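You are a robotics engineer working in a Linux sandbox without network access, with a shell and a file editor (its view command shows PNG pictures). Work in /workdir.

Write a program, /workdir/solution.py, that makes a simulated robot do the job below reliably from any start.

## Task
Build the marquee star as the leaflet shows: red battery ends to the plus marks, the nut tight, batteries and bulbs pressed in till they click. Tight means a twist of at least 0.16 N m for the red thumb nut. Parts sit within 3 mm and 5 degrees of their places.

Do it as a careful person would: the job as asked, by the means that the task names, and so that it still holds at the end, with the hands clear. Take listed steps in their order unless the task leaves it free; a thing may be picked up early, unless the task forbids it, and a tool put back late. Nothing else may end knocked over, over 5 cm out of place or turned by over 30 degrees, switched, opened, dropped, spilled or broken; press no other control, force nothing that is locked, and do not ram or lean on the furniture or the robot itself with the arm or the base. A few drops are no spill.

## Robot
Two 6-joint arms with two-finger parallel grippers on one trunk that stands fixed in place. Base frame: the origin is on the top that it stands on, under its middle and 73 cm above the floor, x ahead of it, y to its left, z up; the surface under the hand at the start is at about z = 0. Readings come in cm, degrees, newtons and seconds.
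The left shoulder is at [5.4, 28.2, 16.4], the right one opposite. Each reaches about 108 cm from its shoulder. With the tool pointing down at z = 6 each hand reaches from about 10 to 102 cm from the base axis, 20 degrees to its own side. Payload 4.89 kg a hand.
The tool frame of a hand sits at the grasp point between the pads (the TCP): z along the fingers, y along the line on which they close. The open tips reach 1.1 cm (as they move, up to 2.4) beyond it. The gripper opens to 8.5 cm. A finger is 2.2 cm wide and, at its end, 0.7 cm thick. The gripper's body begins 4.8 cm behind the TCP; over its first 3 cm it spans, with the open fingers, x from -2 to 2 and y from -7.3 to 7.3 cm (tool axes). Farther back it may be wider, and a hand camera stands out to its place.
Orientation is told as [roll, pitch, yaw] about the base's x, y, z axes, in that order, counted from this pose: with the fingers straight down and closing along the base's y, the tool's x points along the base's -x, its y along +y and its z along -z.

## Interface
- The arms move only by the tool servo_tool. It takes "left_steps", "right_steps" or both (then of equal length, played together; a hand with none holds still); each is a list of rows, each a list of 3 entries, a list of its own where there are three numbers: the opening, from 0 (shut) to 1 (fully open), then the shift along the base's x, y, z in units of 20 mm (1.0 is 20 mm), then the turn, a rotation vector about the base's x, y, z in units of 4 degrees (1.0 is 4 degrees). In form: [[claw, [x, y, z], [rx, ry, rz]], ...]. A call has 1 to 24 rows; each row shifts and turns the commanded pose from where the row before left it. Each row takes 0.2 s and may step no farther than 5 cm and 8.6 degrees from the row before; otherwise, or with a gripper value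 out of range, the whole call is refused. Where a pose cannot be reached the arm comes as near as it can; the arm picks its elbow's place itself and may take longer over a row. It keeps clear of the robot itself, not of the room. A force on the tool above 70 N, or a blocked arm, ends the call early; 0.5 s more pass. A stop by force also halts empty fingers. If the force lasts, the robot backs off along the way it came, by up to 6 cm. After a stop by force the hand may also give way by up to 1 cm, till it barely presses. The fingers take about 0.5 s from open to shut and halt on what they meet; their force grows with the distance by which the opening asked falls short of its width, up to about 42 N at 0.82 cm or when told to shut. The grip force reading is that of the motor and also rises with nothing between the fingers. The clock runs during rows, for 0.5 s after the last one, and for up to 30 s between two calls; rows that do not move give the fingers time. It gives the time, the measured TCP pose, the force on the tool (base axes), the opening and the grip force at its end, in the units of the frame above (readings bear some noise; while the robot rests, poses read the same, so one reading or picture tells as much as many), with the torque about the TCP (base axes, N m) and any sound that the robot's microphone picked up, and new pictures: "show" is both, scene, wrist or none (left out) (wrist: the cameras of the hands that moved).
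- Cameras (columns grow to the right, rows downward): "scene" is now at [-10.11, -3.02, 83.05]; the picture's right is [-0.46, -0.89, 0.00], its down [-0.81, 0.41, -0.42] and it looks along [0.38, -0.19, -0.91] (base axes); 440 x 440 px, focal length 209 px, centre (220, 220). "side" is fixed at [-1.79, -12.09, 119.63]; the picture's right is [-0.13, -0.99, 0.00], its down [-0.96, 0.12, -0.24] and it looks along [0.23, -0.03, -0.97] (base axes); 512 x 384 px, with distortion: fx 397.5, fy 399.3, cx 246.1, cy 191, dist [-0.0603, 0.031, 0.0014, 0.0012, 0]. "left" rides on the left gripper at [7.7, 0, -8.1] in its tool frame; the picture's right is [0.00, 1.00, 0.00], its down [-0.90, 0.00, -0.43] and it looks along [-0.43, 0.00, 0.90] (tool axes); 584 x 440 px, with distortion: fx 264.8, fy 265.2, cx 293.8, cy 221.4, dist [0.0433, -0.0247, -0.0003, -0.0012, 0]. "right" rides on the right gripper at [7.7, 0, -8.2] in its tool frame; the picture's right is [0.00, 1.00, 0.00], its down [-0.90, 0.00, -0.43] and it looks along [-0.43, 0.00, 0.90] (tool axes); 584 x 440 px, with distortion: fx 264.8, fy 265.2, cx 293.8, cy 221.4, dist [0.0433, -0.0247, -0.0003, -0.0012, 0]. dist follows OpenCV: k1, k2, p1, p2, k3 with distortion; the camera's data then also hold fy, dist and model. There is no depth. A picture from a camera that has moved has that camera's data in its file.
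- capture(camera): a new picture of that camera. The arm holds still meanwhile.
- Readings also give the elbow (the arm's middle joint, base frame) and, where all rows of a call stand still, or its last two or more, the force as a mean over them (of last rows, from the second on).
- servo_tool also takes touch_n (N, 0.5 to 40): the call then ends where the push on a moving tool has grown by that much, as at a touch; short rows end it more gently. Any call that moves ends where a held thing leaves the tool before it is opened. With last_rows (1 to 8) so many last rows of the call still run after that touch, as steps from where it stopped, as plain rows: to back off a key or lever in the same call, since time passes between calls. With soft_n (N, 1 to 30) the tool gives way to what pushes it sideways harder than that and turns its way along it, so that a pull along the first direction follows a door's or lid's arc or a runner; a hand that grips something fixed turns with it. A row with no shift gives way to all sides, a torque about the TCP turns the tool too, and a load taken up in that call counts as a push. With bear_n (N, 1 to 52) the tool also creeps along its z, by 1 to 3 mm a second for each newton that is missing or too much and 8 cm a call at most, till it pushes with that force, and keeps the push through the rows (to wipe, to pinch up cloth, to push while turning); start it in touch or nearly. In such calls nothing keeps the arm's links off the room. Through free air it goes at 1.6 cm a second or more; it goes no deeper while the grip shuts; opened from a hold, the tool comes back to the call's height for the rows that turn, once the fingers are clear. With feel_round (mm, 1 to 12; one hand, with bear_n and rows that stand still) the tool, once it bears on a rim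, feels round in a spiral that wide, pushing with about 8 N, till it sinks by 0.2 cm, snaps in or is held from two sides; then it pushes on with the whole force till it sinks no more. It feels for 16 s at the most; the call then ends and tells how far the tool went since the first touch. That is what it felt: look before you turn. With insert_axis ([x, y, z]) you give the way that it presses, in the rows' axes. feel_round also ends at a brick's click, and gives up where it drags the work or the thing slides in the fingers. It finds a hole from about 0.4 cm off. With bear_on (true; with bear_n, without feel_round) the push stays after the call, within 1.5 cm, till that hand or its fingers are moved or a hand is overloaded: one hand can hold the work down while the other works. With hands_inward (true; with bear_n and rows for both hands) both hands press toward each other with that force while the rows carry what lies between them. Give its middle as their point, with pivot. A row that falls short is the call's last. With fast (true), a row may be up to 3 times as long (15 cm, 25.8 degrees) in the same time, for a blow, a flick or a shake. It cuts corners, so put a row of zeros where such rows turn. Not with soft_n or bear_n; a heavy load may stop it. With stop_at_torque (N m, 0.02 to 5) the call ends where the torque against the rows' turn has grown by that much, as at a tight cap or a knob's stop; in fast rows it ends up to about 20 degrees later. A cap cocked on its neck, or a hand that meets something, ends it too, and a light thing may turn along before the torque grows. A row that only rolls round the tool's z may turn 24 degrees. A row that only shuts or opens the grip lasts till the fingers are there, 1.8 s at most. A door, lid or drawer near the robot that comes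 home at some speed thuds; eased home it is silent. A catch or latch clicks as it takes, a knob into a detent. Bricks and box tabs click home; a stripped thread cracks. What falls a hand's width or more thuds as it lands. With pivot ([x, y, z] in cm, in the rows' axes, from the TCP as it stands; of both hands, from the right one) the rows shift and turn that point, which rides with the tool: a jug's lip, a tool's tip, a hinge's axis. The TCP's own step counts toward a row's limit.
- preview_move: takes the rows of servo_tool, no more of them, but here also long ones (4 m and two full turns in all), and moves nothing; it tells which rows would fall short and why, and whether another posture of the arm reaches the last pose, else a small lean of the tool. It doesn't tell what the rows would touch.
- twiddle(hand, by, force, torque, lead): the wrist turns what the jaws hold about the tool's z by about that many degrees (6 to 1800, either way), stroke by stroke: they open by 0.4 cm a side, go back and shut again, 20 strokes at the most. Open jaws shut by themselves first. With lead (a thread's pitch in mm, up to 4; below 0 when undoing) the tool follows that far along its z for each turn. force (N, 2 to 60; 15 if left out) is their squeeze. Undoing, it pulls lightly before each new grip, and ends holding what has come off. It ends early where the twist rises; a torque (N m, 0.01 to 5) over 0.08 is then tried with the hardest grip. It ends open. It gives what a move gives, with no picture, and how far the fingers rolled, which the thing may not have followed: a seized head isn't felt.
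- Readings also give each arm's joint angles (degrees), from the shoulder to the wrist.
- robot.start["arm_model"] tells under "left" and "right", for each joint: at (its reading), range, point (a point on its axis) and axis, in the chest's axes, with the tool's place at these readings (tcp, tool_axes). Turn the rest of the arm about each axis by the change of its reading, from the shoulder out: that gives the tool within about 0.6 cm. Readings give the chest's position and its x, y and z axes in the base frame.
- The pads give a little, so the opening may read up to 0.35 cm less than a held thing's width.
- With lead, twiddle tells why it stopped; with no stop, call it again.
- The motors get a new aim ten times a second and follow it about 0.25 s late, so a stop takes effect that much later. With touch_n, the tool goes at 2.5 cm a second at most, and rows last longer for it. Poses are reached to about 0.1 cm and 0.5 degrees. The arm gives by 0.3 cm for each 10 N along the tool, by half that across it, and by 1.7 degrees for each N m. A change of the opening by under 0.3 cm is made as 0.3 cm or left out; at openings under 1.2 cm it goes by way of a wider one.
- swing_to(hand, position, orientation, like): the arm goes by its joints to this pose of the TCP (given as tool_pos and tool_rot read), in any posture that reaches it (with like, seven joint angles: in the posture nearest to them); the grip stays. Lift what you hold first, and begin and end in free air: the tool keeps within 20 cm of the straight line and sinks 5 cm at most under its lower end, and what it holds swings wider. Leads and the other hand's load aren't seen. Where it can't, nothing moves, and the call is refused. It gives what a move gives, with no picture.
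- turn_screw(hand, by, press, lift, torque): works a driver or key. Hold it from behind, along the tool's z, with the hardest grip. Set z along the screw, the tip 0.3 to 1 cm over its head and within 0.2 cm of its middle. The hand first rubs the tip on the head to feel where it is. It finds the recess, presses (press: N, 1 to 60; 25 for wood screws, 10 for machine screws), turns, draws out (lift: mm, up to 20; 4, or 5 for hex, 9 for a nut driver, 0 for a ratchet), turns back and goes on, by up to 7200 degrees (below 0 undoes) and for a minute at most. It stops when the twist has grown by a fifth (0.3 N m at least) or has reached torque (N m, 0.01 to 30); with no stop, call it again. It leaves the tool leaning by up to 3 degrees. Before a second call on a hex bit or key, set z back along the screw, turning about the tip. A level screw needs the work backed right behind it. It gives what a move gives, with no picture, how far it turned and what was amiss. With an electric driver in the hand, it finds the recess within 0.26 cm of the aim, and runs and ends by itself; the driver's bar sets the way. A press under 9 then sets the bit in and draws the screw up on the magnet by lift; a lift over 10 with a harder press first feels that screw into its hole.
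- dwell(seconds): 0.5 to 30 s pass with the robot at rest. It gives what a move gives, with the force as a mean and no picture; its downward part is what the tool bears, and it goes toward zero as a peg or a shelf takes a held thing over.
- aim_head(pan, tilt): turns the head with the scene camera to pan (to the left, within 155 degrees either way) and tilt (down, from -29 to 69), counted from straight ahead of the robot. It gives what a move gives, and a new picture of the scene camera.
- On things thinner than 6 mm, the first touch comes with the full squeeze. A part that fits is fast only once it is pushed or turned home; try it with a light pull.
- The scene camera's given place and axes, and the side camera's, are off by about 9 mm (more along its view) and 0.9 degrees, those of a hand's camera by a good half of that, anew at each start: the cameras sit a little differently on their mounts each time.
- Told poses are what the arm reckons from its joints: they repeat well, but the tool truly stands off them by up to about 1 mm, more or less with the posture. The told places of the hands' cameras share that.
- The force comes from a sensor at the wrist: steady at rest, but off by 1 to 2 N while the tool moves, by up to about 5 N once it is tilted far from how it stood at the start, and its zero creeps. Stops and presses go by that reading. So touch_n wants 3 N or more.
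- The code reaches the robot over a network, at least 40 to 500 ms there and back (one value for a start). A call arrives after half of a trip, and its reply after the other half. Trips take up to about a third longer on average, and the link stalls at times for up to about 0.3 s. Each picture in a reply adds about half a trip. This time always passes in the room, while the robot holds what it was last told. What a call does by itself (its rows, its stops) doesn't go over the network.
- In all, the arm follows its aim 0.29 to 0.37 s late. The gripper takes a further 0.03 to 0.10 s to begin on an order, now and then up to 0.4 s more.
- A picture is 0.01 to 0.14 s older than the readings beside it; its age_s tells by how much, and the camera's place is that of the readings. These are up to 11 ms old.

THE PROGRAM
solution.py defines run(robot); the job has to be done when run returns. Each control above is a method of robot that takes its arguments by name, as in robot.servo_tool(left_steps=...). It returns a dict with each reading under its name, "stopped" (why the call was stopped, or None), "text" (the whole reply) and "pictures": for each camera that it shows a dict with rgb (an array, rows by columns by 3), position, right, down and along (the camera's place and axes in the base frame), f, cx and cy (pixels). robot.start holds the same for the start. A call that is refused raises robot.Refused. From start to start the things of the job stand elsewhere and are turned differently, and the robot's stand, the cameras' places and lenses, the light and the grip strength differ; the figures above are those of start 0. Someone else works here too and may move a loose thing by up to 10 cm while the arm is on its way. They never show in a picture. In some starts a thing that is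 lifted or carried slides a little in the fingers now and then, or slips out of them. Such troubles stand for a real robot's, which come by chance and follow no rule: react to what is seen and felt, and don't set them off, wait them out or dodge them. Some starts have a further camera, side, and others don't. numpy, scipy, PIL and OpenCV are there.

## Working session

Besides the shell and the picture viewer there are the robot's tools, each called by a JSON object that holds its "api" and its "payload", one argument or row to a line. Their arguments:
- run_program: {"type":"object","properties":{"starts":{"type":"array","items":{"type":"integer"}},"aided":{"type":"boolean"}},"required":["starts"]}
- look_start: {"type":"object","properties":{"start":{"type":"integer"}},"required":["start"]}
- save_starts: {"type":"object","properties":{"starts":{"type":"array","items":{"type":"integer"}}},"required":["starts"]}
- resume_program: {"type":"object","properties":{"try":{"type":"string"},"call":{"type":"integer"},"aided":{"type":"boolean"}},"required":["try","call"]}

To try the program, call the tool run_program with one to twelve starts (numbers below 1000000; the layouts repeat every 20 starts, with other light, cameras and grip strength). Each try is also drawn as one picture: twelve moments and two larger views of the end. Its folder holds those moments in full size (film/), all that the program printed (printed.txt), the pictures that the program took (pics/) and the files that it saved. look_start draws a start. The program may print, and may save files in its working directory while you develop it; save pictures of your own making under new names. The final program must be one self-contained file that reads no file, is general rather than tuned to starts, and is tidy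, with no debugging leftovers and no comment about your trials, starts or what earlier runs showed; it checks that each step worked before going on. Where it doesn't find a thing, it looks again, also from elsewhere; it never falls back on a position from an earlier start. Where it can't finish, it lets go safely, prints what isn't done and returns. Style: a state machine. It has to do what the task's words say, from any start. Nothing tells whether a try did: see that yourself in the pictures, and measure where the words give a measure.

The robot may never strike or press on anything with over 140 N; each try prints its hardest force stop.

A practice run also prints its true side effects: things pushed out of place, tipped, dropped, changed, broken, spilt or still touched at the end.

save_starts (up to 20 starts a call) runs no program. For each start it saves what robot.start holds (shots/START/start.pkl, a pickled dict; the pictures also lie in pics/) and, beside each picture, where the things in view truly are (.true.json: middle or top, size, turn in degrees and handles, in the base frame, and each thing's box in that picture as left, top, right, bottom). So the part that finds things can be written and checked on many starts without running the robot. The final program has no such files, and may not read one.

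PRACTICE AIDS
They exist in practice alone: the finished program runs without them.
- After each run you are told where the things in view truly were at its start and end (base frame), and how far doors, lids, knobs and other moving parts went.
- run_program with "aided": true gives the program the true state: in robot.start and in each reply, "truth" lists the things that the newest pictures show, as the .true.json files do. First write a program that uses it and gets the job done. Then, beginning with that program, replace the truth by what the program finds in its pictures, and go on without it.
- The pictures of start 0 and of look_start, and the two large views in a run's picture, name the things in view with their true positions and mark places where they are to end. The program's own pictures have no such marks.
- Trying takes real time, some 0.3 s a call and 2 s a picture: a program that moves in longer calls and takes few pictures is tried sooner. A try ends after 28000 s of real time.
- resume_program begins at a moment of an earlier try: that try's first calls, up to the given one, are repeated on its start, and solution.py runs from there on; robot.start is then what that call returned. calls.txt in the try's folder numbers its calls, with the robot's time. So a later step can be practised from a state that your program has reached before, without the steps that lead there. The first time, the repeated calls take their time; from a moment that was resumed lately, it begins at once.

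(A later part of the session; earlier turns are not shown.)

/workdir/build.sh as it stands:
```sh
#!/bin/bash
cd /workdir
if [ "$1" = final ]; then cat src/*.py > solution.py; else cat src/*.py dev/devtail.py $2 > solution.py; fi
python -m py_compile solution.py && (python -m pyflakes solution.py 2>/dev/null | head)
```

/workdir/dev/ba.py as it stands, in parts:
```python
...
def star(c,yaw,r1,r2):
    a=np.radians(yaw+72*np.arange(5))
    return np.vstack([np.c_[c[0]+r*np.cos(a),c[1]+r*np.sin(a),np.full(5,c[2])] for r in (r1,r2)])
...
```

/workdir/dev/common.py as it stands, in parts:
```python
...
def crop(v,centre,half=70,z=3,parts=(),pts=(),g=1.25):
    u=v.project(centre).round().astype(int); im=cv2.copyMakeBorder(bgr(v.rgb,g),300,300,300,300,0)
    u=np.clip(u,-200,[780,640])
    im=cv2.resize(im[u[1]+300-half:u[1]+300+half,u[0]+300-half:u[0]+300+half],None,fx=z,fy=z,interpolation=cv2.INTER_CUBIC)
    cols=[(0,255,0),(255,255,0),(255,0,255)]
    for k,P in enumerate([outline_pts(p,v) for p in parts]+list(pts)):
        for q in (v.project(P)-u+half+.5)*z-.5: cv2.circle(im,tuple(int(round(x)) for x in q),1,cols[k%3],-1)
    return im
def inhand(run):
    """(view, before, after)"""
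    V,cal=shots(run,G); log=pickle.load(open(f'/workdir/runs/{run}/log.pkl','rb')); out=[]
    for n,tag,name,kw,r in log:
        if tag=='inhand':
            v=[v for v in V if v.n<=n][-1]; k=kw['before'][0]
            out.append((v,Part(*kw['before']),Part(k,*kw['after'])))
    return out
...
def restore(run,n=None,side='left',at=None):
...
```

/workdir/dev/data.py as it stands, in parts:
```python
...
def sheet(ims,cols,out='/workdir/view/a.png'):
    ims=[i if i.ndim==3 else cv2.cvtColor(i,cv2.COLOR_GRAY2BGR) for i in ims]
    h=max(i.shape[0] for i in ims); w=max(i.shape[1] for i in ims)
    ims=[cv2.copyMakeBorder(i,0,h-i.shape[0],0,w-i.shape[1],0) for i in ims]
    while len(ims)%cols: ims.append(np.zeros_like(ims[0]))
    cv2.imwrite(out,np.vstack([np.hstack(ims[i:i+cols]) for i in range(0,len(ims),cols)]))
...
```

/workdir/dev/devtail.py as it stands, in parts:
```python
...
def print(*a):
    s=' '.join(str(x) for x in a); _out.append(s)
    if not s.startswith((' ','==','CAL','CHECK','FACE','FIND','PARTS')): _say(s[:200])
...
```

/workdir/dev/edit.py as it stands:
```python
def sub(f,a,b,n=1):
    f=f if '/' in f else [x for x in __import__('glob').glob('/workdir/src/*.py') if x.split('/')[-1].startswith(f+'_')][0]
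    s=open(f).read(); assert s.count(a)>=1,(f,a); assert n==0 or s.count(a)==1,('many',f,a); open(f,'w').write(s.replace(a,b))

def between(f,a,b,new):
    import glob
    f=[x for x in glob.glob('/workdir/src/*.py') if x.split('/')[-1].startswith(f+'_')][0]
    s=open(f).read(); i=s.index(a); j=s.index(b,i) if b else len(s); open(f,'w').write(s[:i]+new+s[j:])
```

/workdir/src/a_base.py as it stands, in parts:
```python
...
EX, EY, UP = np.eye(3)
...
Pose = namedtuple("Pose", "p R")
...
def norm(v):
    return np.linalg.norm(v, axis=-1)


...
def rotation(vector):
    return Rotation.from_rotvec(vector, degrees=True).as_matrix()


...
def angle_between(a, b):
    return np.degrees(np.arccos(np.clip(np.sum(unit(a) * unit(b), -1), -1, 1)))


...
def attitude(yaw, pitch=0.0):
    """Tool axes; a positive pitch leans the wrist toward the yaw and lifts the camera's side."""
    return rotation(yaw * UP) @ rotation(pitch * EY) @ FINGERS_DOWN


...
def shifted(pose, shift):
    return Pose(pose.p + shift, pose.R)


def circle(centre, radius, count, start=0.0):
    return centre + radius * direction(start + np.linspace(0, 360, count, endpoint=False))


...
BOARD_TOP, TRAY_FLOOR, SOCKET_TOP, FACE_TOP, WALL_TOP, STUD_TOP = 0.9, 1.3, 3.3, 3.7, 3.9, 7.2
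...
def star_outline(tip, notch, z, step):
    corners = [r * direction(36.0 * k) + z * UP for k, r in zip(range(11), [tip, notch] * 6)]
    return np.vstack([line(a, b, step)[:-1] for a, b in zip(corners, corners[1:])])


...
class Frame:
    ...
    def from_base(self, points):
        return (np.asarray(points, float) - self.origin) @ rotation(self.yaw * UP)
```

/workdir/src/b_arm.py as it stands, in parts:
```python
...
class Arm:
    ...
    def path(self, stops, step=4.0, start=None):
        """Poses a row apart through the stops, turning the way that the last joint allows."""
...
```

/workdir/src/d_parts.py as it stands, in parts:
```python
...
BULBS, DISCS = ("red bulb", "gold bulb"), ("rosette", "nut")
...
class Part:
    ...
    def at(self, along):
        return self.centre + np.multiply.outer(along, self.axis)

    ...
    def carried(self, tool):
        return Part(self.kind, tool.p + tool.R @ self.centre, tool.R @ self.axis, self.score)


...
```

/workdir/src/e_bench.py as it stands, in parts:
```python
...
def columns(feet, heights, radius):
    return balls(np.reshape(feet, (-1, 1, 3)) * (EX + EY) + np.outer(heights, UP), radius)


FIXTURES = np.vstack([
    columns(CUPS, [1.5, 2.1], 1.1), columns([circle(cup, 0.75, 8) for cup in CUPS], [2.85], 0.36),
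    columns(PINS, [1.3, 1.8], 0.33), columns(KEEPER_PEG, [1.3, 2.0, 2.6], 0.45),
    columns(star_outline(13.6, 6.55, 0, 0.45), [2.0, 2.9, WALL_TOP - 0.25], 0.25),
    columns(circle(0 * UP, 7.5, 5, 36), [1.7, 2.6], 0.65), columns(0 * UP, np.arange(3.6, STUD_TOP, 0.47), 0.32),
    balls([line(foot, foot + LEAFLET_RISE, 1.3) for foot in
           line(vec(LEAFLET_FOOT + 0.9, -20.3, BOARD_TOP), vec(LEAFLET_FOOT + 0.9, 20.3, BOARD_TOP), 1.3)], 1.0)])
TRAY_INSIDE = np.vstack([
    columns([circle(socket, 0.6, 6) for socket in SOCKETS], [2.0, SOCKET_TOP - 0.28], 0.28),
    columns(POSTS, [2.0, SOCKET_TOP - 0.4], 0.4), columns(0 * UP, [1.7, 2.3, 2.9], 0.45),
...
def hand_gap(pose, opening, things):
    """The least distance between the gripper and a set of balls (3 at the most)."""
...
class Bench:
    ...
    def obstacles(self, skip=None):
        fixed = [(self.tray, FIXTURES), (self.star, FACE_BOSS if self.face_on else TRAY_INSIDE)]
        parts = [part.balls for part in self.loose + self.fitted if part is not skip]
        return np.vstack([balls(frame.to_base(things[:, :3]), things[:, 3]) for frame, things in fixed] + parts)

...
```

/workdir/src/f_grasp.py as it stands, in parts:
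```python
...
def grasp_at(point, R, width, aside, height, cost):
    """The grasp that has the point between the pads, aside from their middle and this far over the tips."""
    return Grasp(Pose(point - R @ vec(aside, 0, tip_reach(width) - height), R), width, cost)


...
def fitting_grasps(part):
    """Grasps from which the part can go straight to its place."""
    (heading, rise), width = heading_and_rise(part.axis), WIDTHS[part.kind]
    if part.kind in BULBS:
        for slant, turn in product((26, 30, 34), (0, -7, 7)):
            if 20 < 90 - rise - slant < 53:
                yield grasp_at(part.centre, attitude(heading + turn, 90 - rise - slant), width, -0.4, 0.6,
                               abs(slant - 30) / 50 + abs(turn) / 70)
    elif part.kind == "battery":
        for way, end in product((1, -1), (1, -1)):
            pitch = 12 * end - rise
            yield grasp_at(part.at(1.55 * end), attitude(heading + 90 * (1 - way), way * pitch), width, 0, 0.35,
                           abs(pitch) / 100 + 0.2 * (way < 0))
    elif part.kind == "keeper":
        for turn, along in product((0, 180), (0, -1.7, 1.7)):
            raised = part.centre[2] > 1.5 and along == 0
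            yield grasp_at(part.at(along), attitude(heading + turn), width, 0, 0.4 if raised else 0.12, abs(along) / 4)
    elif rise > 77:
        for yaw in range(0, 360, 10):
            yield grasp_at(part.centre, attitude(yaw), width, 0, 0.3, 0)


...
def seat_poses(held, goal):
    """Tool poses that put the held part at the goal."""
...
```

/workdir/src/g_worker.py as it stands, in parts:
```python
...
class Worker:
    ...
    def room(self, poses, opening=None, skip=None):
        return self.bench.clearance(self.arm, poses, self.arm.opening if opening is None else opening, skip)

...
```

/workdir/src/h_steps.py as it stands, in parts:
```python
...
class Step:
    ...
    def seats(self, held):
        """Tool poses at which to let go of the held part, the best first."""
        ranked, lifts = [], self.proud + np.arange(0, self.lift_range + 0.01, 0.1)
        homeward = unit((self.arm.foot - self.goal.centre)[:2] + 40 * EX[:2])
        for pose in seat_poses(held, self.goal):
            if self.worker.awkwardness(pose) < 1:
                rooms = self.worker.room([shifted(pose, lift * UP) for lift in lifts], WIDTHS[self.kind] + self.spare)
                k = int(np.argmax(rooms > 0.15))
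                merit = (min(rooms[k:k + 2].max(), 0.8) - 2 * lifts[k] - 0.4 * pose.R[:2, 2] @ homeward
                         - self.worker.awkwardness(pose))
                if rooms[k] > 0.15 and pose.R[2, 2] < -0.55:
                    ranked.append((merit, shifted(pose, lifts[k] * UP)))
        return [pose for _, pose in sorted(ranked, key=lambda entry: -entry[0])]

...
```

```bash
cd /workdir && cat > dev/e.py <<'E'
from edit import *
sub('e','''    columns(star_outline(13.6, 6.55, 0, 0.45), [2.0, 2.9, WALL_TOP - 0.25], 0.25),
    columns(circle(0 * UP, 7.5, 5, 36), [1.7, 2.6], 0.65), columns(0 * UP, np.arange(3.6, STUD_TOP, 0.47), 0.32),
''','''    columns(circle(0 * UP, 7.5, 5, 36), [1.7, 2.6], 0.65),
''')
sub('e','''TRAY_INSIDE = np.vstack([
''','''WALL_AND_STUD = np.vstack([columns(star_outline(13.6, 6.55, 0, 0.45), [2.0, 2.9, WALL_TOP - 0.25], 0.25),
                           columns(0 * UP, np.arange(3.6, STUD_TOP, 0.47), 0.32)])
TRAY_INSIDE = np.vstack([
''')
sub('e','''(self.tray, FIXTURES), (self.star,''','''(self.tray, FIXTURES), (self.star, WALL_AND_STUD), (self.star,''')
E
python dev/e.py; python - <<'E'
import sys; sys.path.insert(0,'/workdir/dev')
from common import *
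for v,b,a in inhand('011_start2'): pass
w,step=restore('012_start2',45); w.bench.star=w.bench.tray
for h in (b,a):
  pose=seat_poses(h,step.goal)[0]
  print(h.centre,w.room([shifted(pose,l*UP) for l in np.arange(0.3,1.6,.1)],1.85))
things=w.bench.obstacles(); p=shifted(pose,.6*UP)
g=np.array([hand_gap(p,1.85,t[None]) for t in things]); 
for k in np.argsort(g)[:8]: print(w.bench.star.from_base(things[k,:3]),things[k,3],g[k].round(2))
print(w.bench.star.from_base(p.p))
E
```

```text
[1.52 0.   2.4 ] [-0.15 -0.1  -0.01  0.06  0.04  0.03  0.02  0.03  0.06  0.1   0.16  0.17  0.16]
[ 1.34 -0.09  2.61] [-0.07 -0.09 -0.11 -0.12 -0.13 -0.11 -0.06  0.01  0.04  0.02  0.01  0.    0.02]
[0.  0.  2.9] 0.45 -0.12
[0.  0.  3.6] 0.32 0.13
[0.  0.  2.3] 0.45 0.16
[-2.93 -1.85  2.  ] 0.17 0.22
[0.   0.   4.07] 0.32 0.23
[-1.13 -1.85  2.  ] 0.17 0.24
[-2.93 -1.55  2.  ] 0.17 0.3
[-1.13 -1.55  2.  ] 0.17 0.31
[-1.94 -1.84  4.91]
```

```bash
cd /workdir && python - <<'E'
import sys; sys.path.insert(0,'/workdir/dev')
from common import *
w,step=restore('012_start2',45); w.bench.star=w.bench.tray
g=step.goal
for along,pitch in ((1.55,12),(1.9,12),(1.55,20),(1.9,20),(2.1,5)):
  for roll in (0,8,15):
    gr=grasp_at(g.at(along),attitude(-90,pitch),1.4,0,0.35,0); R=rotation(roll*g.axis)
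    pose=Pose(g.centre+R@(gr.pose.p-g.centre),R@gr.pose.R)
    print(along,pitch,roll,pose.R[0,2].round(2),w.room([shifted(pose,l*UP) for l in np.arange(0.4,1.1,.1)],1.85))
E
```

```text
1.55 12 0 -0.0 [-0.1  -0.01  0.05  0.04  0.03  0.02  0.03]
1.55 12 8 0.14 [-0.21 -0.14 -0.04  0.02  0.03  0.07  0.12]
1.55 12 15 0.25 [-0.25 -0.26 -0.16 -0.07  0.03  0.08  0.11]
1.9 12 0 -0.0 [-0.13 -0.03  0.07  0.09  0.11  0.13  0.15]
1.9 12 8 0.14 [-0.31 -0.29 -0.23 -0.13 -0.03  0.07  0.1 ]
1.9 12 15 0.25 [-0.36 -0.34 -0.32 -0.3  -0.28 -0.19 -0.1 ]
1.55 20 0 -0.0 [-0.15 -0.08  0.01  0.02  0.02  0.04  0.08]
1.55 20 8 0.13 [-0.21 -0.21 -0.11 -0.03  0.01  0.06  0.12]
1.55 20 15 0.24 [-0.25 -0.27 -0.23 -0.14 -0.08 -0.05 -0.02]
1.9 20 0 -0.0 [-0.24 -0.15 -0.05  0.03  0.05  0.08  0.11]
1.9 20 8 0.13 [-0.46 -0.43 -0.34 -0.24 -0.15 -0.06  0.03]
1.9 20 15 0.24 [-0.54 -0.51 -0.48 -0.45 -0.39 -0.3  -0.21]
2.1 5 0 -0.0 [-0.02 -0.02 -0.01 -0.01 -0.    0.    0.01]
2.1 5 8 0.14 [-0.31 -0.21 -0.11 -0.06 -0.05 -0.03 -0.01]
2.1 5 15 0.26 [-0.42 -0.41 -0.36 -0.27 -0.17 -0.08 -0.05]
```

```bash
cd /workdir && cat > dev/e.py <<'E'
from edit import *
sub('h','k = int(np.argmax(rooms > 0.15))','k = int(np.argmax(rooms > min(0.15, rooms.max() - 0.15)))')
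sub('h','if rooms[k] > 0.15 and pose','if rooms[k] > -0.25 and pose')
sub('h','merit = (min(rooms[k:k + 2].max(), 0.8) - 2 * lifts[k]','merit = (min(rooms[k:k + 2].max(), 0.8) + 5 * min(rooms[k], 0.15) - 2 * lifts[k]')
sub('f','part.at(1.55 * end)','part.at(1.7 * end)')
E
python dev/e.py; ./build.sh
```

```text
(no output)
```

{"api": "run_program", "payload": {
  "starts": [0,1,2,4,5,9],
  "aided": true
}}

```text
start 0: the program ran to its end; ended at 2848 s after 1101 calls; force stops 0; side effects: none; picture: runs/014_start0/film.png
truly, at the start (base frame, cm): battery keeper middle [20.2, 10.5, 1.9], turned -90.0 degrees; star face middle [24.4, -63.1, 1.8], turned 93.0 degrees; glitter rosette middle [47.9, 1.5, 1.4], turned -110.0 degrees; teal battery middle [38.0, -10.6, 1.6], turned 167.0 degrees; teal battery middle [22.5, 20.5, 0.7], turned -47.0 degrees; red thumb nut middle [45.6, 14.0, 1.6], turned -40.0 degrees; red bulb middle [11.2, -3.7, 0.9], turned -80.0 degrees; red bulb middle [22.1, 0.9, 1.8], turned 172.0 degrees; red bulb middle [23.2, -3.2, 1.8], turned 99.0 degrees; red bulb middle [40.1, 6.1, 1.8], turned 25.0 degrees; red bulb middle [10.4, -0.3, 0.9], turned 39.0 degrees; gold bulb middle [37.5, -4.9, 1.8], turned -113.0 degrees; gold bulb middle [25.4, 16.7, 0.9], turned 161.0 degrees; gold bulb middle [35.5, 22.7, 0.9], turned -175.0 degrees; gold bulb middle [18.5, 6.2, 1.8], turned 144.0 degrees; gold bulb middle [34.8, 11.5, 1.8], turned 174.0 degrees
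truly, at the end (base frame, cm): battery keeper middle [28.4, -27.0, 3.0], turned -91.0 degrees; star face middle [27.4, -27.6, 4.2], turned 126.0 degrees; glitter rosette middle [28.3, -26.9, 5.5], turned -108.0 degrees; teal battery middle [26.3, -26.9, 2.1], turned -90.0 degrees; teal battery middle [30.5, -26.9, 2.1], turned -90.0 degrees; red thumb nut middle [28.4, -26.9, 6.6], turned 100.0 degrees; red bulb middle [23.8, -23.6, 4.0], turned -31.0 degrees; red bulb middle [30.1, -21.6, 4.0], turned 46.0 degrees; red bulb middle [23.8, -30.2, 4.0], turned 84.0 degrees; red bulb middle [30.1, -32.2, 4.0], turned 70.0 degrees; red bulb middle [34.0, -26.9, 4.0], turned -107.0 degrees; gold bulb middle [20.8, -32.4, 4.0], turned -16.0 degrees; gold bulb middle [31.3, -35.8, 4.0], turned 105.0 degrees; gold bulb middle [37.8, -26.9, 4.0], turned 57.0 degrees; gold bulb middle [20.8, -21.4, 4.0], turned 105.0 degrees; gold bulb middle [31.3, -18.0, 4.0], turned -44.0 degrees
red bulb 2: the red bulb does not stand as it should for pressing
red bulb 3: the red bulb does not stand as it should for pressing
red bulb 3: the red bulb cannot go in as it is held
red bulb 3: the red bulb did not go down into its place
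red bulb 3: the red bulb cannot go in as it is held
red bulb 4: the red bulb cannot go in as it is held
red bulb 4: the red bulb cannot go in as it is held
red bulb 4: the left arm was stopped on its way
red bulb 5: the red bulb did not go down into its place
gold bulb 2: the gold bulb does not stand as it should for pressing
gold bulb 2: the gold bulb did not go down into its place
gold bulb 2: the gold bulb did not go down into its place
gold bulb 5: the gold bulb cannot go in as it is held
gold bulb 5: the gold bulb cannot go in as it is held
gold bulb 5: the left arm was stopped on its way
The star is built.
real 5209 sim 2847.9 calls 1101 left [] 0

start 1: the program ran to its end; ended at 1678 s after 705 calls; force stops 0; side effects: none; picture: runs/014_start1/film.png
truly, at the start (base frame, cm): battery keeper middle [25.2, 15.5, 1.9], turned -90.0 degrees; star face middle [30.8, -59.7, 1.8], turned -117.0 degrees; glitter rosette middle [44.3, -3.0, 1.4], turned 54.0 degrees; teal battery middle [22.1, 28.9, 0.7], turned -139.0 degrees; teal battery middle [48.5, 28.6, 0.7], turned -9.0 degrees; red thumb nut middle [53.4, 13.9, 1.6], turned -112.0 degrees; red bulb middle [17.0, 7.2, 0.9], turned -158.0 degrees; red bulb middle [31.5, 28.2, 0.9], turned 155.0 degrees; red bulb middle [50.9, 2.9, 1.8], turned 138.0 degrees; red bulb middle [49.4, 17.6, 1.8], turned 55.0 degrees; red bulb middle [19.2, -2.7, 1.6], turned -150.0 degrees; gold bulb middle [29.6, -2.6, 1.8], turned 157.0 degrees; gold bulb middle [39.9, 23.0, 0.9], turned 118.0 degrees; gold bulb middle [31.7, 22.7, 0.9], turned 103.0 degrees; gold bulb middle [24.9, 2.9, 1.8], turned 75.0 degrees; gold bulb middle [23.4, 20.4, 1.6], turned 69.0 degrees
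truly, at the end (base frame, cm): battery keeper middle [37.8, 13.4, 4.1], turned -16.0 degrees; star face middle [38.2, 14.6, 5.2], turned -17.0 degrees; glitter rosette middle [38.0, 13.5, 6.6], turned 120.0 degrees; teal battery middle [38.4, 15.3, 3.1], turned -17.0 degrees; teal battery middle [37.1, 11.3, 3.4], turned -18.0 degrees; red thumb nut middle [38.1, 13.6, 7.7], turned -168.0 degrees; red bulb middle [39.7, 8.2, 5.3], turned -74.0 degrees; red bulb middle [33.4, 10.1, 5.7], turned 170.0 degrees; red bulb middle [33.3, 16.7, 5.3], turned 145.0 degrees; red bulb middle [43.5, 13.5, 4.8], turned -125.0 degrees; red bulb middle [39.6, 18.8, 4.7], turned 71.0 degrees; gold bulb middle [22.6, 24.7, 1.8], turned 133.0 degrees; gold bulb middle [47.3, 13.6, 4.4], turned 48.0 degrees; gold bulb middle [22.1, 47.7, 0.9], turned 65.0 degrees; gold bulb middle [40.9, 4.6, 5.4], turned -44.0 degrees; gold bulb middle [18.1, 48.1, 0.9], turned -86.0 degrees
red bulb 2: the red bulb did not go down into its place
red bulb 3: the red bulb cannot go in as it is held
red bulb 3: the red bulb did not go down into its place
gold bulb 2: the gold bulb is not seen in its place
gold bulb 2: the gold bulb did not go down into its place
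gold bulb 2: the fingers met something above the gold bulb
gold bulb 2: the fingers met something above the gold bulb
gold bulb 2: the fingers met something above the gold bulb
gold bulb 2: the fingers met something above the gold bulb
gold bulb 2: the fingers met something above the gold bulb
gold bulb 2: the fingers met something above the gold bulb
gold bulb 2: the fingers met something above the gold bulb
Not done: gold bulb 2, gold bulb 3, gold bulb 4, gold bulb 5
real 3398 sim 1678.3 calls 705 left ['gold bulb 2'] 4

start 2: the program ran to its end; ended at 745 s after 415 calls; force stops 0; side effects: none; picture: runs/014_start2/film.png
truly, at the start (base frame, cm): battery keeper middle [25.2, 5.5, 1.9], turned -90.0 degrees; star face middle [25.4, -65.4, 1.8], turned 40.0 degrees; glitter rosette middle [52.1, -3.3, 1.4], turned 136.0 degrees; teal battery middle [43.1, -1.0, 1.6], turned -77.0 degrees; teal battery middle [34.1, 9.5, 1.6], turned 171.0 degrees; red thumb nut middle [43.2, 18.2, 0.7], turned 179.0 degrees; red bulb middle [35.8, 3.6, 1.8], turned 169.0 degrees; red bulb middle [21.6, 15.2, 0.9], turned 15.0 degrees; red bulb middle [17.1, -0.4, 0.9], turned 150.0 degrees; red bulb middle [49.2, -9.8, 1.8], turned 94.0 degrees; red bulb middle [53.8, 6.2, 1.8], turned 65.0 degrees; gold bulb middle [30.3, -6.2, 1.8], turned 140.0 degrees; gold bulb middle [34.5, 16.0, 0.9], turned 109.0 degrees; gold bulb middle [42.7, -11.9, 1.8], turned 45.0 degrees; gold bulb middle [19.2, -18.9, 1.3], turned 127.0 degrees; gold bulb middle [43.0, 13.9, 0.9], turned 129.0 degrees
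truly, at the end (base frame, cm): battery keeper middle [33.1, -32.2, 3.0], turned -88.0 degrees; star face middle [32.1, -31.5, 4.2], turned 54.0 degrees; glitter rosette middle [33.0, -32.2, 5.5], turned -178.0 degrees; teal battery middle [31.0, -32.2, 2.1], turned -90.0 degrees; teal battery middle [35.2, -32.2, 2.1], turned -90.0 degrees; red thumb nut middle [43.2, 18.2, 0.7], turned 179.0 degrees; red bulb middle [35.8, 3.6, 1.8], turned 170.0 degrees; red bulb middle [21.6, 15.2, 0.9], turned 15.0 degrees; red bulb middle [17.1, -0.4, 0.9], turned 150.0 degrees; red bulb middle [49.2, -9.8, 1.8], turned 93.0 degrees; red bulb middle [53.8, 6.2, 1.8], turned 66.0 degrees; gold bulb middle [30.2, -6.2, 1.8], turned 141.0 degrees; gold bulb middle [34.5, 16.0, 0.9], turned 109.0 degrees; gold bulb middle [42.7, -11.9, 1.8], turned 45.0 degrees; gold bulb middle [19.2, -18.9, 1.3], turned 127.0 degrees; gold bulb middle [43.0, 13.9, 0.9], turned 129.0 degrees
rosette: the fingers did not close on the rosette as expected
rosette: the rosette is not seen in its place
rosette: no rosette was found
Not done: rosette, thumb nut, red bulb 1, red bulb 2, red bulb 3, red bulb 4, red bulb 5, gold bulb 1, gold bulb 2, gold bulb 3, gold bulb 4, gold bulb 5
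real 853 sim 744.8 calls 415 left ['rosette'] 12

start 4: the program ran to its end; ended at 937 s after 336 calls; force stops 0; side effects: none; picture: runs/014_start4/film.png
truly, at the start (base frame, cm): battery keeper middle [25.2, 15.5, 1.9], turned -90.0 degrees; star face middle [29.3, -59.9, 1.8], turned 129.0 degrees; glitter rosette middle [50.5, 16.6, 1.4], turned -178.0 degrees; teal battery middle [35.6, 26.4, 0.7], turned 12.0 degrees; teal battery middle [12.9, -2.8, 0.7], turned -59.0 degrees; red thumb nut middle [38.5, 21.2, 0.7], turned -24.0 degrees; red bulb middle [47.8, 8.4, 1.8], turned -110.0 degrees; red bulb middle [52.1, 2.2, 1.8], turned -93.0 degrees; red bulb middle [49.2, -2.1, 1.8], turned -130.0 degrees; red bulb middle [18.8, -8.3, 0.9], turned -131.0 degrees; red bulb middle [28.9, 7.3, 1.8], turned -170.0 degrees; gold bulb middle [44.6, 2.3, 1.8], turned -23.0 degrees; gold bulb middle [52.1, 23.8, 0.9], turned 70.0 degrees; gold bulb middle [23.8, 23.6, 0.9], turned 62.0 degrees; gold bulb middle [52.6, 8.9, 1.8], turned -28.0 degrees; gold bulb middle [43.1, 23.3, 0.9], turned -146.0 degrees
truly, at the end (base frame, cm): battery keeper middle [45.3, 31.1, 3.8], turned -146.0 degrees; star face middle [44.1, 31.7, 4.8], turned 72.0 degrees; glitter rosette middle [45.1, 31.4, 6.3], turned -176.0 degrees; teal battery middle [46.6, 29.3, 3.2], turned -144.0 degrees; teal battery middle [44.2, 32.7, 2.6], turned -144.0 degrees; red thumb nut middle [45.1, 31.6, 7.3], turned -47.0 degrees; red bulb middle [47.5, 24.3, 0.9], turned -118.0 degrees; red bulb middle [39.9, 33.0, 4.2], turned 104.0 degrees; red bulb middle [33.0, 26.6, 0.9], turned 75.0 degrees; red bulb middle [18.8, -8.3, 0.9], turned -131.0 degrees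; red bulb middle [28.9, 7.3, 1.8], turned -169.0 degrees; gold bulb middle [40.9, 16.6, 1.8], turned -18.0 degrees; gold bulb middle [53.9, 31.0, 1.0], turned 107.0 degrees; gold bulb middle [23.8, 23.6, 0.9], turned 62.0 degrees; gold bulb middle [56.6, 10.5, 1.8], turned 174.0 degrees; gold bulb middle [44.2, 24.1, 1.6], turned 59.0 degrees
red bulb 1: the red bulb did not go down into its place
red bulb 1: the red bulb did not go down into its place
red bulb 1: the fingers met something above the red bulb
red bulb 1: the fingers met something above the red bulb
red bulb 1: the fingers met something above the red bulb
red bulb 1: the fingers met something above the red bulb
red bulb 1: the fingers met something above the red bulb
red bulb 1: the fingers met something above the red bulb
red bulb 1: the fingers met something above the red bulb
Not done: red bulb 1, red bulb 2, red bulb 3, red bulb 4, red bulb 5, gold bulb 1, gold bulb 2, gold bulb 3, gold bulb 4, gold bulb 5
real 1686 sim 937.3 calls 336 left ['red bulb 1'] 10

start 5: the program ran to its end; ended at 1476 s after 608 calls; force stops 0; side effects: none; picture: runs/014_start5/film.png
truly, at the start (base frame, cm): battery keeper middle [25.2, 25.5, 1.9], turned -90.0 degrees; star face middle [29.4, -48.5, 1.8], turned 106.0 degrees; glitter rosette middle [40.3, 11.4, 1.4], turned -177.0 degrees; teal battery middle [18.5, 17.9, 1.3], turned 164.0 degrees; teal battery middle [15.0, 0.2, 0.7], turned 57.0 degrees; red thumb nut middle [28.2, 11.1, 1.6], turned 54.0 degrees; red bulb middle [27.1, 29.9, 1.8], turned 99.0 degrees; red bulb middle [43.4, 35.2, 0.9], turned -174.0 degrees; red bulb middle [36.5, 23.6, 1.8], turned 169.0 degrees; red bulb middle [47.5, 8.5, 1.8], turned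 55.0 degrees; red bulb middle [46.6, 28.8, 1.8], turned 135.0 degrees; gold bulb middle [31.0, 33.3, 0.9], turned -82.0 degrees; gold bulb middle [49.8, 31.1, 1.2], turned 125.0 degrees; gold bulb middle [41.8, 27.5, 1.8], turned -84.0 degrees; gold bulb middle [52.7, 16.5, 1.8], turned -98.0 degrees; gold bulb middle [21.6, 10.6, 1.8], turned -119.0 degrees
truly, at the end (base frame, cm): battery keeper middle [33.1, -12.0, 3.0], turned -90.0 degrees; star face middle [32.0, -12.7, 4.2], turned 126.0 degrees; glitter rosette middle [33.1, -12.0, 5.5], turned -173.0 degrees; teal battery middle [35.2, -12.0, 2.1], turned -90.0 degrees; teal battery middle [31.0, -12.0, 2.1], turned -90.0 degrees; red thumb nut middle [33.1, -12.0, 6.6], turned -10.0 degrees; red bulb middle [28.5, -8.7, 4.0], turned 61.0 degrees; red bulb middle [38.7, -11.9, 4.0], turned 86.0 degrees; red bulb middle [34.8, -6.6, 4.0], turned 77.0 degrees; red bulb middle [28.6, -15.3, 4.0], turned 61.0 degrees; red bulb middle [34.8, -17.3, 4.0], turned 113.0 degrees; gold bulb middle [25.4, -6.5, 4.0], turned 90.0 degrees; gold bulb middle [35.9, -3.0, 4.0], turned -14.0 degrees; gold bulb middle [42.5, -11.9, 4.0], turned 12.0 degrees; gold bulb middle [36.0, -20.9, 4.0], turned 95.0 degrees; gold bulb middle [25.5, -17.5, 4.0], turned 63.0 degrees
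red bulb 3: the red bulb cannot go in as it is held
gold bulb 1: the gold bulb cannot go in as it is held
The star is built.
real 2522 sim 1476.1 calls 608 left [] 0

start 9: the program ran to its end; ended at 2142 s after 782 calls; force stops 0; side effects: none; picture: runs/014_start9/film.png
truly, at the start (base frame, cm): battery keeper middle [25.2, 15.5, 1.9], turned -90.0 degrees; star face middle [30.6, -55.6, 1.8], turned 103.0 degrees; glitter rosette middle [26.0, 10.5, 1.4], turned -105.0 degrees; teal battery middle [18.8, -12.9, 0.7], turned 93.0 degrees; teal battery middle [18.5, 23.6, 0.7], turned 51.0 degrees; red thumb nut middle [39.7, 1.5, 1.6], turned 1.0 degrees; red bulb middle [45.3, 0.7, 1.8], turned 94.0 degrees; red bulb middle [40.5, 23.6, 0.9], turned 47.0 degrees; red bulb middle [38.7, 27.6, 0.9], turned 115.0 degrees; red bulb middle [31.7, 23.0, 0.9], turned 34.0 degrees; red bulb middle [44.6, 14.7, 1.8], turned 111.0 degrees; gold bulb middle [42.8, 21.7, 0.9], turned 112.0 degrees; gold bulb middle [48.3, 22.8, 0.9], turned 100.0 degrees; gold bulb middle [26.2, 2.5, 1.8], turned -117.0 degrees; gold bulb middle [34.8, 25.6, 0.9], turned 159.0 degrees; gold bulb middle [47.3, 8.8, 1.8], turned -119.0 degrees
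truly, at the end (base frame, cm): battery keeper middle [33.4, -22.0, 3.0], turned -91.0 degrees; star face middle [32.4, -22.7, 4.2], turned 126.0 degrees; glitter rosette middle [33.3, -21.9, 5.5], turned -20.0 degrees; teal battery middle [35.5, -22.0, 2.1], turned -90.0 degrees; teal battery middle [31.3, -22.0, 2.1], turned -91.0 degrees; red thumb nut middle [33.4, -22.0, 6.6], turned 37.0 degrees; red bulb middle [28.8, -18.7, 4.0], turned 63.0 degrees; red bulb middle [39.0, -22.0, 4.0], turned 41.0 degrees; red bulb middle [35.1, -16.6, 4.0], turned -165.0 degrees; red bulb middle [35.1, -27.3, 4.0], turned -99.0 degrees; red bulb middle [28.9, -25.3, 4.0], turned 32.0 degrees; gold bulb middle [25.8, -16.4, 4.0], turned -29.0 degrees; gold bulb middle [42.8, -21.9, 4.0], turned 62.0 degrees; gold bulb middle [25.8, -27.5, 4.0], turned 74.0 degrees; gold bulb middle [36.3, -13.0, 4.0], turned 29.0 degrees; gold bulb middle [36.3, -30.9, 4.0], turned 109.0 degrees
second battery: the fingers cannot get at the battery
second battery: the fingers cannot get at the battery
second battery: the fingers cannot get at the battery
red bulb 3: the red bulb cannot go in as it is held
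red bulb 3: the red bulb did not go down into its place
red bulb 5: the red bulb did not go down into its place
gold bulb 4: the gold bulb does not stand as it should for pressing
The star is built.
real 3654 sim 2141.8 calls 782 left [] 0
```

```bash
cd /workdir; cat > dev/show.sh <<'E'
#!/bin/bash
# show.sh RUN from-pattern N
grep -v 'no: ' /workdir/runs/$1/log.txt | sed -e 's/stopped in row [0-9]* ([a-z]* hand): //; s/; the commanded pose.*//; s/the [a-z]* tool went since the first touch/went/; s/it sank and bears again, or is held from two sides/sank|held/' -e "s/{'touch_n': [0-9.]*}/feel/; s/{'bear_n': 8, 'feel_round': 4}/round/; s/servo_t/grip/" | grep -m1 -A${3:-20} -- "$2" | cut -c1-${4:-200}
E
chmod +x dev/show.sh; dev/show.sh 014_start4 'thumb nut:fit' 50
```

```text
== thumb nut:fit [164 337.6]
  inhand [166] [-0.01  0.01  2.1 ] [ 0.03 -0.   -1.  ] moved [-0.01  0.01 -0.01] 0.6 s 0.63 lean,yaw 2.0 -15.0 true [33.2, -22.1, 9.0] err [ 0.11  0.   -0.01] tilt 2 yaw 52.0 z [8.3, 9.7]
  TRACK 8 [-0.    0.01 -0.02] 0.36 [-0.01  0.05  0.04] 0.12
    [168 347.1] feel [33.3, -22.05, 9.73] F [-0.4, 0.0, 0.4] w 2.32 touch
    [169 354.6] round [33.12, -21.96, 9.29] F [1.0, 1.2, 0.7] w 2.32 went: [-0.2, 0.14, 0.01] | sank|held
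    [170 355.5] feel [33.13, -21.96, 9.29] F [-0.2, 1.1, 2.6] w 2.32 
    [171 418.6] twiddle [33.06, -21.97, 8.99] F [-0.4, 0.3, 0.4] w 3.52 fingers rolled: 1090.0 | strokes: 7
    [172 479.4] twiddle [33.19, -22.15, 8.66] F [-0.3, 0.3, 0.0] w 3.52 fingers rolled: 900.0 | strokes: 6
    [173 512.2] twiddle [33.24, -22.16, 8.61] F [-0.6, 0.4, 0.5] w 3.52 fingers rolled: 201.0 | strokes: 4 | stopped: the twist at the wrist rose to the torque asked for
    [174 513.4] grip [33.23, -22.15, 8.61] F [-0.4, 0.8, 0.1] w 2.32 
  probe0 [174] [ 33.23 -22.15   8.61] [  0.3   1.3 -61.9] F [-0.4  0.8  0.1] M [-0.15 -0.11 -0.02] w 2.32 39.4
    [175 514.9] {'stop_at_torque': 0.17} [33.24, -22.17, 8.61] F [0.1, -0.1, 0.7] w 2.32 the torque grew by the amount asked
  probe1 [175] [ 33.24 -22.17   8.61] [  0.2   1.3 -63. ] F [ 0.1 -0.1  0.7] M [ 0.09 -0.05  0.02] w 2.32 40.2
    [176 516.1] grip [33.24, -22.17, 8.61] F [-0.5, 0.4, 0.3] w 3.33 
== thumb nut:secure [177 518.2]
== thumb nut:check [177 518.2]
  TRACK 19 [-0.02 -0.05 -2.38] 0.71 [-0.03  0.    0.04] -2.26
CHECK thumb nut [ 0.05 -0.04  6.66] [-0.04  0.05  1.  ] 0.6774795
  goal [ 33.22 -22.     6.68] true [33.2, -22.0, 6.6] err [ 0.02 -0.    0.08] tilt 0 yaw 5.0 z [5.9, 7.2]
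== next [180]
== red bulb 1:locate [180 522.1]
  part [48.99 -0.94  2.14] [-0.22  0.95  0.21] 0.75 true [49.2, -2.1, 1.8] err [0.06 0.02 0.09] tilt 78 yaw -130.0 z [0.0, 3.7]
== red bulb 1:take [184 530.8]
    [188 539.0] feel [48.97, -0.03, 3.72] F [1.6, 0.9, 0.6] w 3.71 
    [189 540.1] grip [48.97, -0.02, 3.72] F [1.7, 1.2, 0.7] w 2.24 
== red bulb 1:fit [190 542.3]
  inhand [193] [-0.42  0.04  1.8 ] [-0.49  0.19 -0.85] moved [-0.02  0.04 -0.02] 5.4 s 0.48 lean,yaw 34.0 -135.0 true [28.7, -25.1, 7.5] err [-0.15  0.01  0.11] tilt 4 yaw 33.0 z [5.0, 10.0]
  TRACK 4 [ 0.05  0.05 -0.01] 0.38 [0.02 0.05 0.04] -2.26
    [195 555.3] feel [29.31, -23.86, 8.64] F [1.0, 0.8, 1.8] w 2.24 touch
    [196 572.7] round [28.87, -24.06, 8.4] F [0.8, 1.5, 7.5] w 2.21 went: [-0.44, -0.21, -0.23]
    [197 573.8] feel [28.87, -24.06, 8.41] F [0.9, 0.9, 2.5] w 2.21 touch
    [198 592.5] round [28.84, -24.41, 7.15] F [0.9, 0.3, 2.8] w 2.21 went: [-0.05, -0.34, -1.22] | sank|held
    [199 593.7] feel [28.84, -24.41, 7.17] F [1.1, 0.3, 2.6] w 2.21 touch
    [200 611.0] round [29.17, -23.8, 6.64] F [2.9, -0.1, 7.0] w 2.24 went: [0.34, 0.59, -0.53]
red bulb 1: the red bulb did not go down into its place
== red bulb 1:recover [200 611.0]
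== red bulb 1:lay_aside [201 613.0]
    [205 625.5] feel [34.91, 25.42, 3.65] F [-2.6, -0.8, 1.7] w 2.24 
    [206 626.6] feel [34.91, 25.41, 3.13] F [-2.6, -1.2, 1.4] w 2.24 
    [207 627.8] grip [34.9, 25.41, 3.13] F [-2.7, -1.2, 1.7] w 3.07 
== red bulb 1:locate [208 629.7]
  part [51.23  2.95  2.12] [-0.75  0.63  0.2 ] 0.78 true [52.1, 2.2, 1.8] err [0.03 0.   0.08] tilt 78 yaw -92.0 z [0.0, 3.7]
== red bulb 1:take [212 639.8]
    [216 648.0] feel [50.42, 3.51, 3.69] F [0.4, 0.7, -0.3] w 3.68 
    [217 649.1] grip [50.41, 3.51, 3.7] F [0.2, 0.8, 0.4] w 2.21 
== red bulb 1:fit [218 651.3]
  inhand [221] [-0.46  0.1   1.77] [-0.55  0.18 -0.82] moved [-0.06  0.1  -0.04] 10.6 s 0.32 lean,yaw 34.0 -45.0 true [28.7, -25.1, 7.5] err [-0.16 -0.1   0.15] tilt 0 yaw 120.0 z [5.2, 9.9]
  TRACK 6 [-0.13  0.13  2.36] 0.74 [-0.11  0.18  0.04] 0.09
  inhand [223] [-0.46  0.08  1.77] [-0.54  0.18 -0.82] moved [-0.   -0.01 -0.  ] 0.3 s 0.37 lean,yaw 35.0 -45.0 true [28.7, -25.0, 7.4] err [-0.09 -0.11  0.15] tilt 10 yaw 123.0 z [4.9, 10.0]
  TRACK 7 [-0.   -0.01  0.01] 0.75 [-0.12  0.17  0.04] 0.1
    [225 665.8] feel [27.38, -24.45, 8.48] F [-0.3, -0.1, -0.2] w 2.21 touch
```

```bash
cd /workdir && dev/show.sh 014_start0 'red bulb 2:take' 62
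```

```text
== red bulb 2:take [264 761.6]
    [268 771.2] feel [39.7, 3.95, 3.65] F [-0.8, -1.3, 2.7] w 3.67 
    [269 772.8] grip [39.69, 3.94, 3.66] F [-0.7, -1.8, 2.9] w 2.19 
== red bulb 2:fit [270 775.2]
  inhand [272] [-0.4  -0.01  1.81] [-0.31 -0.13 -0.94] moved [-0.   -0.01 -0.  ] 13.9 s 0.34 lean,yaw 30.0 -90.0 true [29.8, -32.3, 7.5] err [ 0.22 -0.29  0.12] tilt 3 yaw 75.0 z [5.0, 9.9]
  TRACK 5 [0.03 0.06 0.02] 0.45 [ 0.02 -0.07  0.02] 0.44
  inhand [274] [-0.38 -0.    1.83] [-0.33 -0.17 -0.93] moved [0.02 0.01 0.02] 2.5 s 0.33 lean,yaw 20.0 -90.0 true [29.8, -32.0, 7.5] err [ 0.23 -0.26  0.03] tilt 16 yaw 72.0 z [4.8, 10.2]
  TRACK 4 [ 0.02 -0.   -0.  ] 0.37 [ 0.04 -0.08  0.02] 0.43
    [276 789.0] feel [30.28, -31.34, 8.83] F [1.5, 1.7, 0.2] w 2.19 touch
    [277 806.6] round [30.64, -31.47, 7.8] F [-0.2, 4.3, 3.8] w 2.24 went: [0.36, -0.14, -1.0]
    [278 808.1] feel [30.68, -31.54, 7.64] F [0.7, 1.7, -0.6] w 2.24 touch
    [279 814.0] round [30.68, -31.67, 7.03] F [1.4, 1.7, -1.2] w 2.24 went: [-0.01, -0.11, -0.53] | sank|held
    [280 815.3] feel [30.69, -31.68, 7.02] F [1.3, 1.4, 0.7] w 2.24 
    [281 816.7] grip [30.67, -31.68, 6.91] F [1.4, 1.4, -1.1] w 3.08 
== red bulb 2:secure [282 819.1]
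    [285 825.4] feel [30.0, -32.34, 8.56] F [0.0, 0.7, 0.4] w 0.0 
red bulb 2: the red bulb does not stand as it should for pressing
== red bulb 2:recover [285 825.4]
    [286 826.9] grip [30.0, -32.34, 8.55] F [-0.1, 0.9, 0.2] w 0.81 
  TRACK 14 [0.   0.01 0.05] 0.56 [ 0.04 -0.07  0.02] 0.48
CHECK red bulb 2 [ 1.48 -5.84  4.89] [-0.08 -0.13  0.99] 0.38349462
== red bulb 2:locate [292 834.6]
== red bulb 2:search [292 834.6]
PARTS ['gol', 'gol', 'gol', 'gol', 'gol', 'red', 'red', 'red']
== red bulb 2:locate [298 846.2]
== red bulb 2:search [298 846.2]
PARTS ['gol', 'gol', 'gol', 'gol', 'gol', 'red', 'red', 'red', 'red']
== red bulb 2:locate [324 892.3]
  part [ 29.73 -32.9    4.87] [ 0.03 -0.98  0.21] 0.62 true [29.7, -31.8, 4.6] err [-0.01  0.07  0.02] tilt 79 yaw 135.0 z [2.8, 6.3]
== red bulb 2:take [327 918.0]
    [333 929.3] feel [29.7, -32.98, 6.68] F [-0.1, 0.4, 0.5] w 3.67 
    [334 930.7] grip [29.7, -32.98, 6.69] F [0.1, 0.9, 0.7] w 2.35 
== red bulb 2:lay_aside [335 933.1]
    [338 940.5] grip [43.95, 9.95, 10.37] F [-0.1, 0.6, 0.2] w 2.35 
    [339 946.3] feel [43.98, 9.96, 4.38] F [0.3, 0.4, 0.8] w 2.35 
    [340 947.7] feel [43.91, 10.0, 3.96] F [-0.8, 0.5, 2.8] w 2.35 
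    [341 949.1] grip [43.92, 9.99, 3.84] F [-0.2, 0.3, 0.9] w 3.13 
== red bulb 2:locate [342 951.4]
  part [43.75 10.56  2.13] [0.94 0.27 0.23] 0.61 true [42.6, 10.2, 1.8] err [0.03 0.03 0.06] tilt 78 yaw 142.0 z [0.0, 3.7]
== red bulb 2:take [345 956.5]
    [349 966.0] feel [44.7, 10.84, 3.6] F [3.0, 2.3, -1.9] w 3.73 
    [350 967.4] grip [44.7, 10.84, 3.61] F [2.8, 2.5, -1.5] w 2.24 
== red bulb 2:fit [351 969.8]
    [354 977.3] grip [29.98, -31.09, 10.15] F [1.1, 2.0, -0.9] w 2.19 
  inhand [354] [-0.46 -0.03  1.76] [-0.33 -0.22 -0.92] moved [-0.06 -0.03 -0.05] 16.4 s 0.32 lean,yaw 30.0 -90.0 true [29.9, -32.3, 7.6] err [ 0.32 -0.28  0.1 ] tilt 2 yaw 76.0 z [5.2, 10.0]
  TRACK 5 [0.02 0.02 0.04] 0.32 [ 0.06 -0.06  0.02] 0.52
  inhand [356] [-0.44 -0.02  1.79] [-0.45 -0.23 -0.86] moved [0.03 0.02 0.02] 7.7 s 0.33 lean,yaw 23.0 -90.0 true [29.7, -32.0, 7.6] err [ 0.22 -0.14 -0.04] tilt 17 yaw 71.0 z [4.8, 10.3]
  TRACK 5 [-0.01  0.02  0.  ] 0.33 [ 0.05 -0.04  0.02] 0.52
  inhand [358] [-0.47 -0.06  1.76] [-0.44 -0.23 -0.87] moved [-0.03 -0.04 -0.03] 0.9 s 0.36 lean,yaw 31.0 -90.0 true [29.7, -32.2, 7.6] err [ 0.26 -0.11  0.  ] tilt 13 yaw 72.0 z [5.0, 10.1]
  TRACK 5 [ 0.   -0.01 -0.02] 0.42 [ 0.06 -0.05  0.02] 0.5
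    [360 988.5] feel [30.39, -31.11, 8.57] F [1.8, 1.1, -0.2] w 2.19 touch
    [361 999.8] round [30.92, -31.22, 7.51] F [1.9, 1.4, -0.5] w 2.19 went: [0.51, -0.15, -1.04] | sank|held
    [362 1001.2] feel [30.92, -31.23, 7.51] F [1.5, 1.7, -1.0] w 2.19 touch
    [363 1018.8] round [30.65, -31.06, 7.0] F [-2.8, 3.0, 5.9] w 2.24 went: [-0.27, 0.19, -0.5]
    [364 1020.2] feel [30.75, -31.02, 6.99] F [0.8, 0.8, -1.2] w 2.24 touch
    [365 1021.6] grip [30.77, -31.02, 7.0] F [2.0, 2.1, -2.0] w 3.08 
== red bulb 2:secure [366 1024.0]
    [369 1030.7] feel [30.01, -32.32, 8.91] F [0.1, 0.3, 2.0] w 0.0 touch
    [370 1032.5] {'bear_n': 14} [30.03, -32.37, 8.87] F [-1.1, 2.6, 13.5] w 0.0 
    [371 1034.3] {'bear_n': 21} [30.04, -32.37, 8.86] F [-1.7, 2.5, 19.8] w 0.0 
    [372 1036.1] {'bear_n': 27} [30.04, -32.35, 8.78] F [-2.3, 5.1, 25.9] w 0.0 heard: snap
== red bulb 2:check [373 1038.3]
  TRACK 14 [0.02 0.09 0.91] 0.51 [0.08 0.04 0.02] 1.41
```

```bash
cd /workdir && cat >> dev/common.py <<'E'
NAMES={'keeper':'battery keeper','battery':'teal battery','nut':'red thumb nut','rosette':'glitter rosette','red bulb':'red bulb','gold bulb':'gold bulb','face':'star face'}
def truth_near(v,p):
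    T=[t for t in v.truth or [] if t['name']==NAMES[p.kind]]
    c=p.at(-1.2) if p.kind in BULBS else p.centre
    return min(T,key=lambda t:norm(c-t['centre'])) if T else None
def first_looks(runs):
    """first in-hand look after each take: (run, view, expected, fitted)"""
    out=[]
    for run in runs:
        log=pickle.load(open(f'/workdir/runs/{run}/log.pkl','rb')); takes=[n for n,tag,*_ in log if tag.endswith(':take')]; last=None
        for v,b,a in inhand(run):
            t=max(n for n in takes if n<v.n)
            if t!=last: out.append((run,v,b,a))
            last=t
    return out
E
cat > dev/a.py <<'E'
from common import *
L=first_looks(['014_start%d'%i for i in (0,1,2,4,5,9)])
pickle.dump([(r,v.n) for r,v,b,a in L],open('/tmp/x.pkl','wb'))
ims=[]
for run in sorted({l[0] for l in L}):
    print(run,' '.join(f"{b.kind[0]}{v.n}:{truth_near(v,b.carried(v.tool))['tilt']}/{angle_between(a.axis,b.axis):.0f}/{norm((b.carried(v.tool).at(-1.2*(b.kind in BULBS))-truth_near(v,b.carried(v.tool))['centre'])):.1f}" for r,v,b,a in L if r==run))
for r,v,b,a in L:
    if b.kind in BULBS and angle_between(a.axis,b.axis)>9:
        im=crop(v,b.carried(v.tool).at(-1.6),62,2,[],[b.carried(v.tool).at(np.array([-3.55])),a.carried(v.tool).at(np.array([-3.55]))],g=1.5); cv2.putText(im,f'{r[-1]} {v.n}',(2,14),0,.5,(0,0,255)); ims.append(im)
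sheet(ims[:20],5)
E
python dev/a.py
```

```text
014_start0 b53:10/0/0.1 b93:109/2/0.2 k117:0/3/0.1 r175:4/3/0.2 n195:2/0/0.2 r241:1/7/0.2 r272:3/14/0.1 r354:2/16/0.1 r390:1/7/0.1 r472:1/15/0.2 r498:2/9/0.1 r527:2/12/0.1 r553:1/11/0.1 r602:1/21/0.1 r627:1/14/0.4 r656:2/9/0.3 r701:1/8/0.1 r729:1/0/0.4 g755:2/1/0.2 g793:1/20/0.2 g883:0/0/0.6 g910:1/5/0.2 g937:0/0/0.1 g974:1/1/0.1 g1000:1/1/0.1 g1041:2/83/0.2 g1060:0/75/0.4 g1082:1/0/0.1
014_start1 b42:1/0/0.1 b106:12/2/0.1 k130:0/4/0.2 r191:1/1/0.1 n209:4/1/0.0 r234:1/2/0.1 r260:1/12/0.2 r290:3/10/0.1 r321:1/10/0.2 r345:1/17/0.2 r372:1/10/0.1 r421:2/5/0.1 r464:1/1/0.1 g492:5/0/0.2 g519:1/0/0.3 g594:12/0/0.8
014_start2 b54:11/0/0.1 b96:11/1/0.1 k121:1/3/0.2 r199:6/4/0.2
014_start4 b41:86/1/0.0 b66:3/1/0.1 k90:0/3/0.1 r146:6/8/0.2 n166:2/1/0.1 r193:4/5/0.1 r221:0/11/0.1
014_start5 b49:18/0/0.2 b74:18/0/0.1 k98:0/4/0.3 r158:2/4/0.1 n178:4/0/0.1 r203:1/0/0.1 r232:3/14/0.1 r262:1/13/0.2 r288:2/10/0.1 r320:1/3/0.2 r363:0/1/0.2 g410:1/13/0.2 g429:0/0/0.2 g455:1/0/0.3 g506:0/0/0.2 g548:1/2/0.3 g589:0/0/0.2
014_start9 b94:79/0/0.2 b175:11/1/0.0 k205:1/3/0.1 r255:5/3/0.0 n273:10/15/0.2 r300:3/2/0.2 r348:1/3/0.1 r389:0/10/0.0 r413:1/14/0.1 r440:1/12/0.1 r487:1/10/0.1 r520:1/11/0.1 r549:1/7/0.1 g580:2/3/0.3 g608:1/0/0.2 g639:2/0/0.1 g666:1/16/0.2 g737:0/2/0.3 g763:2/1/0.1
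```

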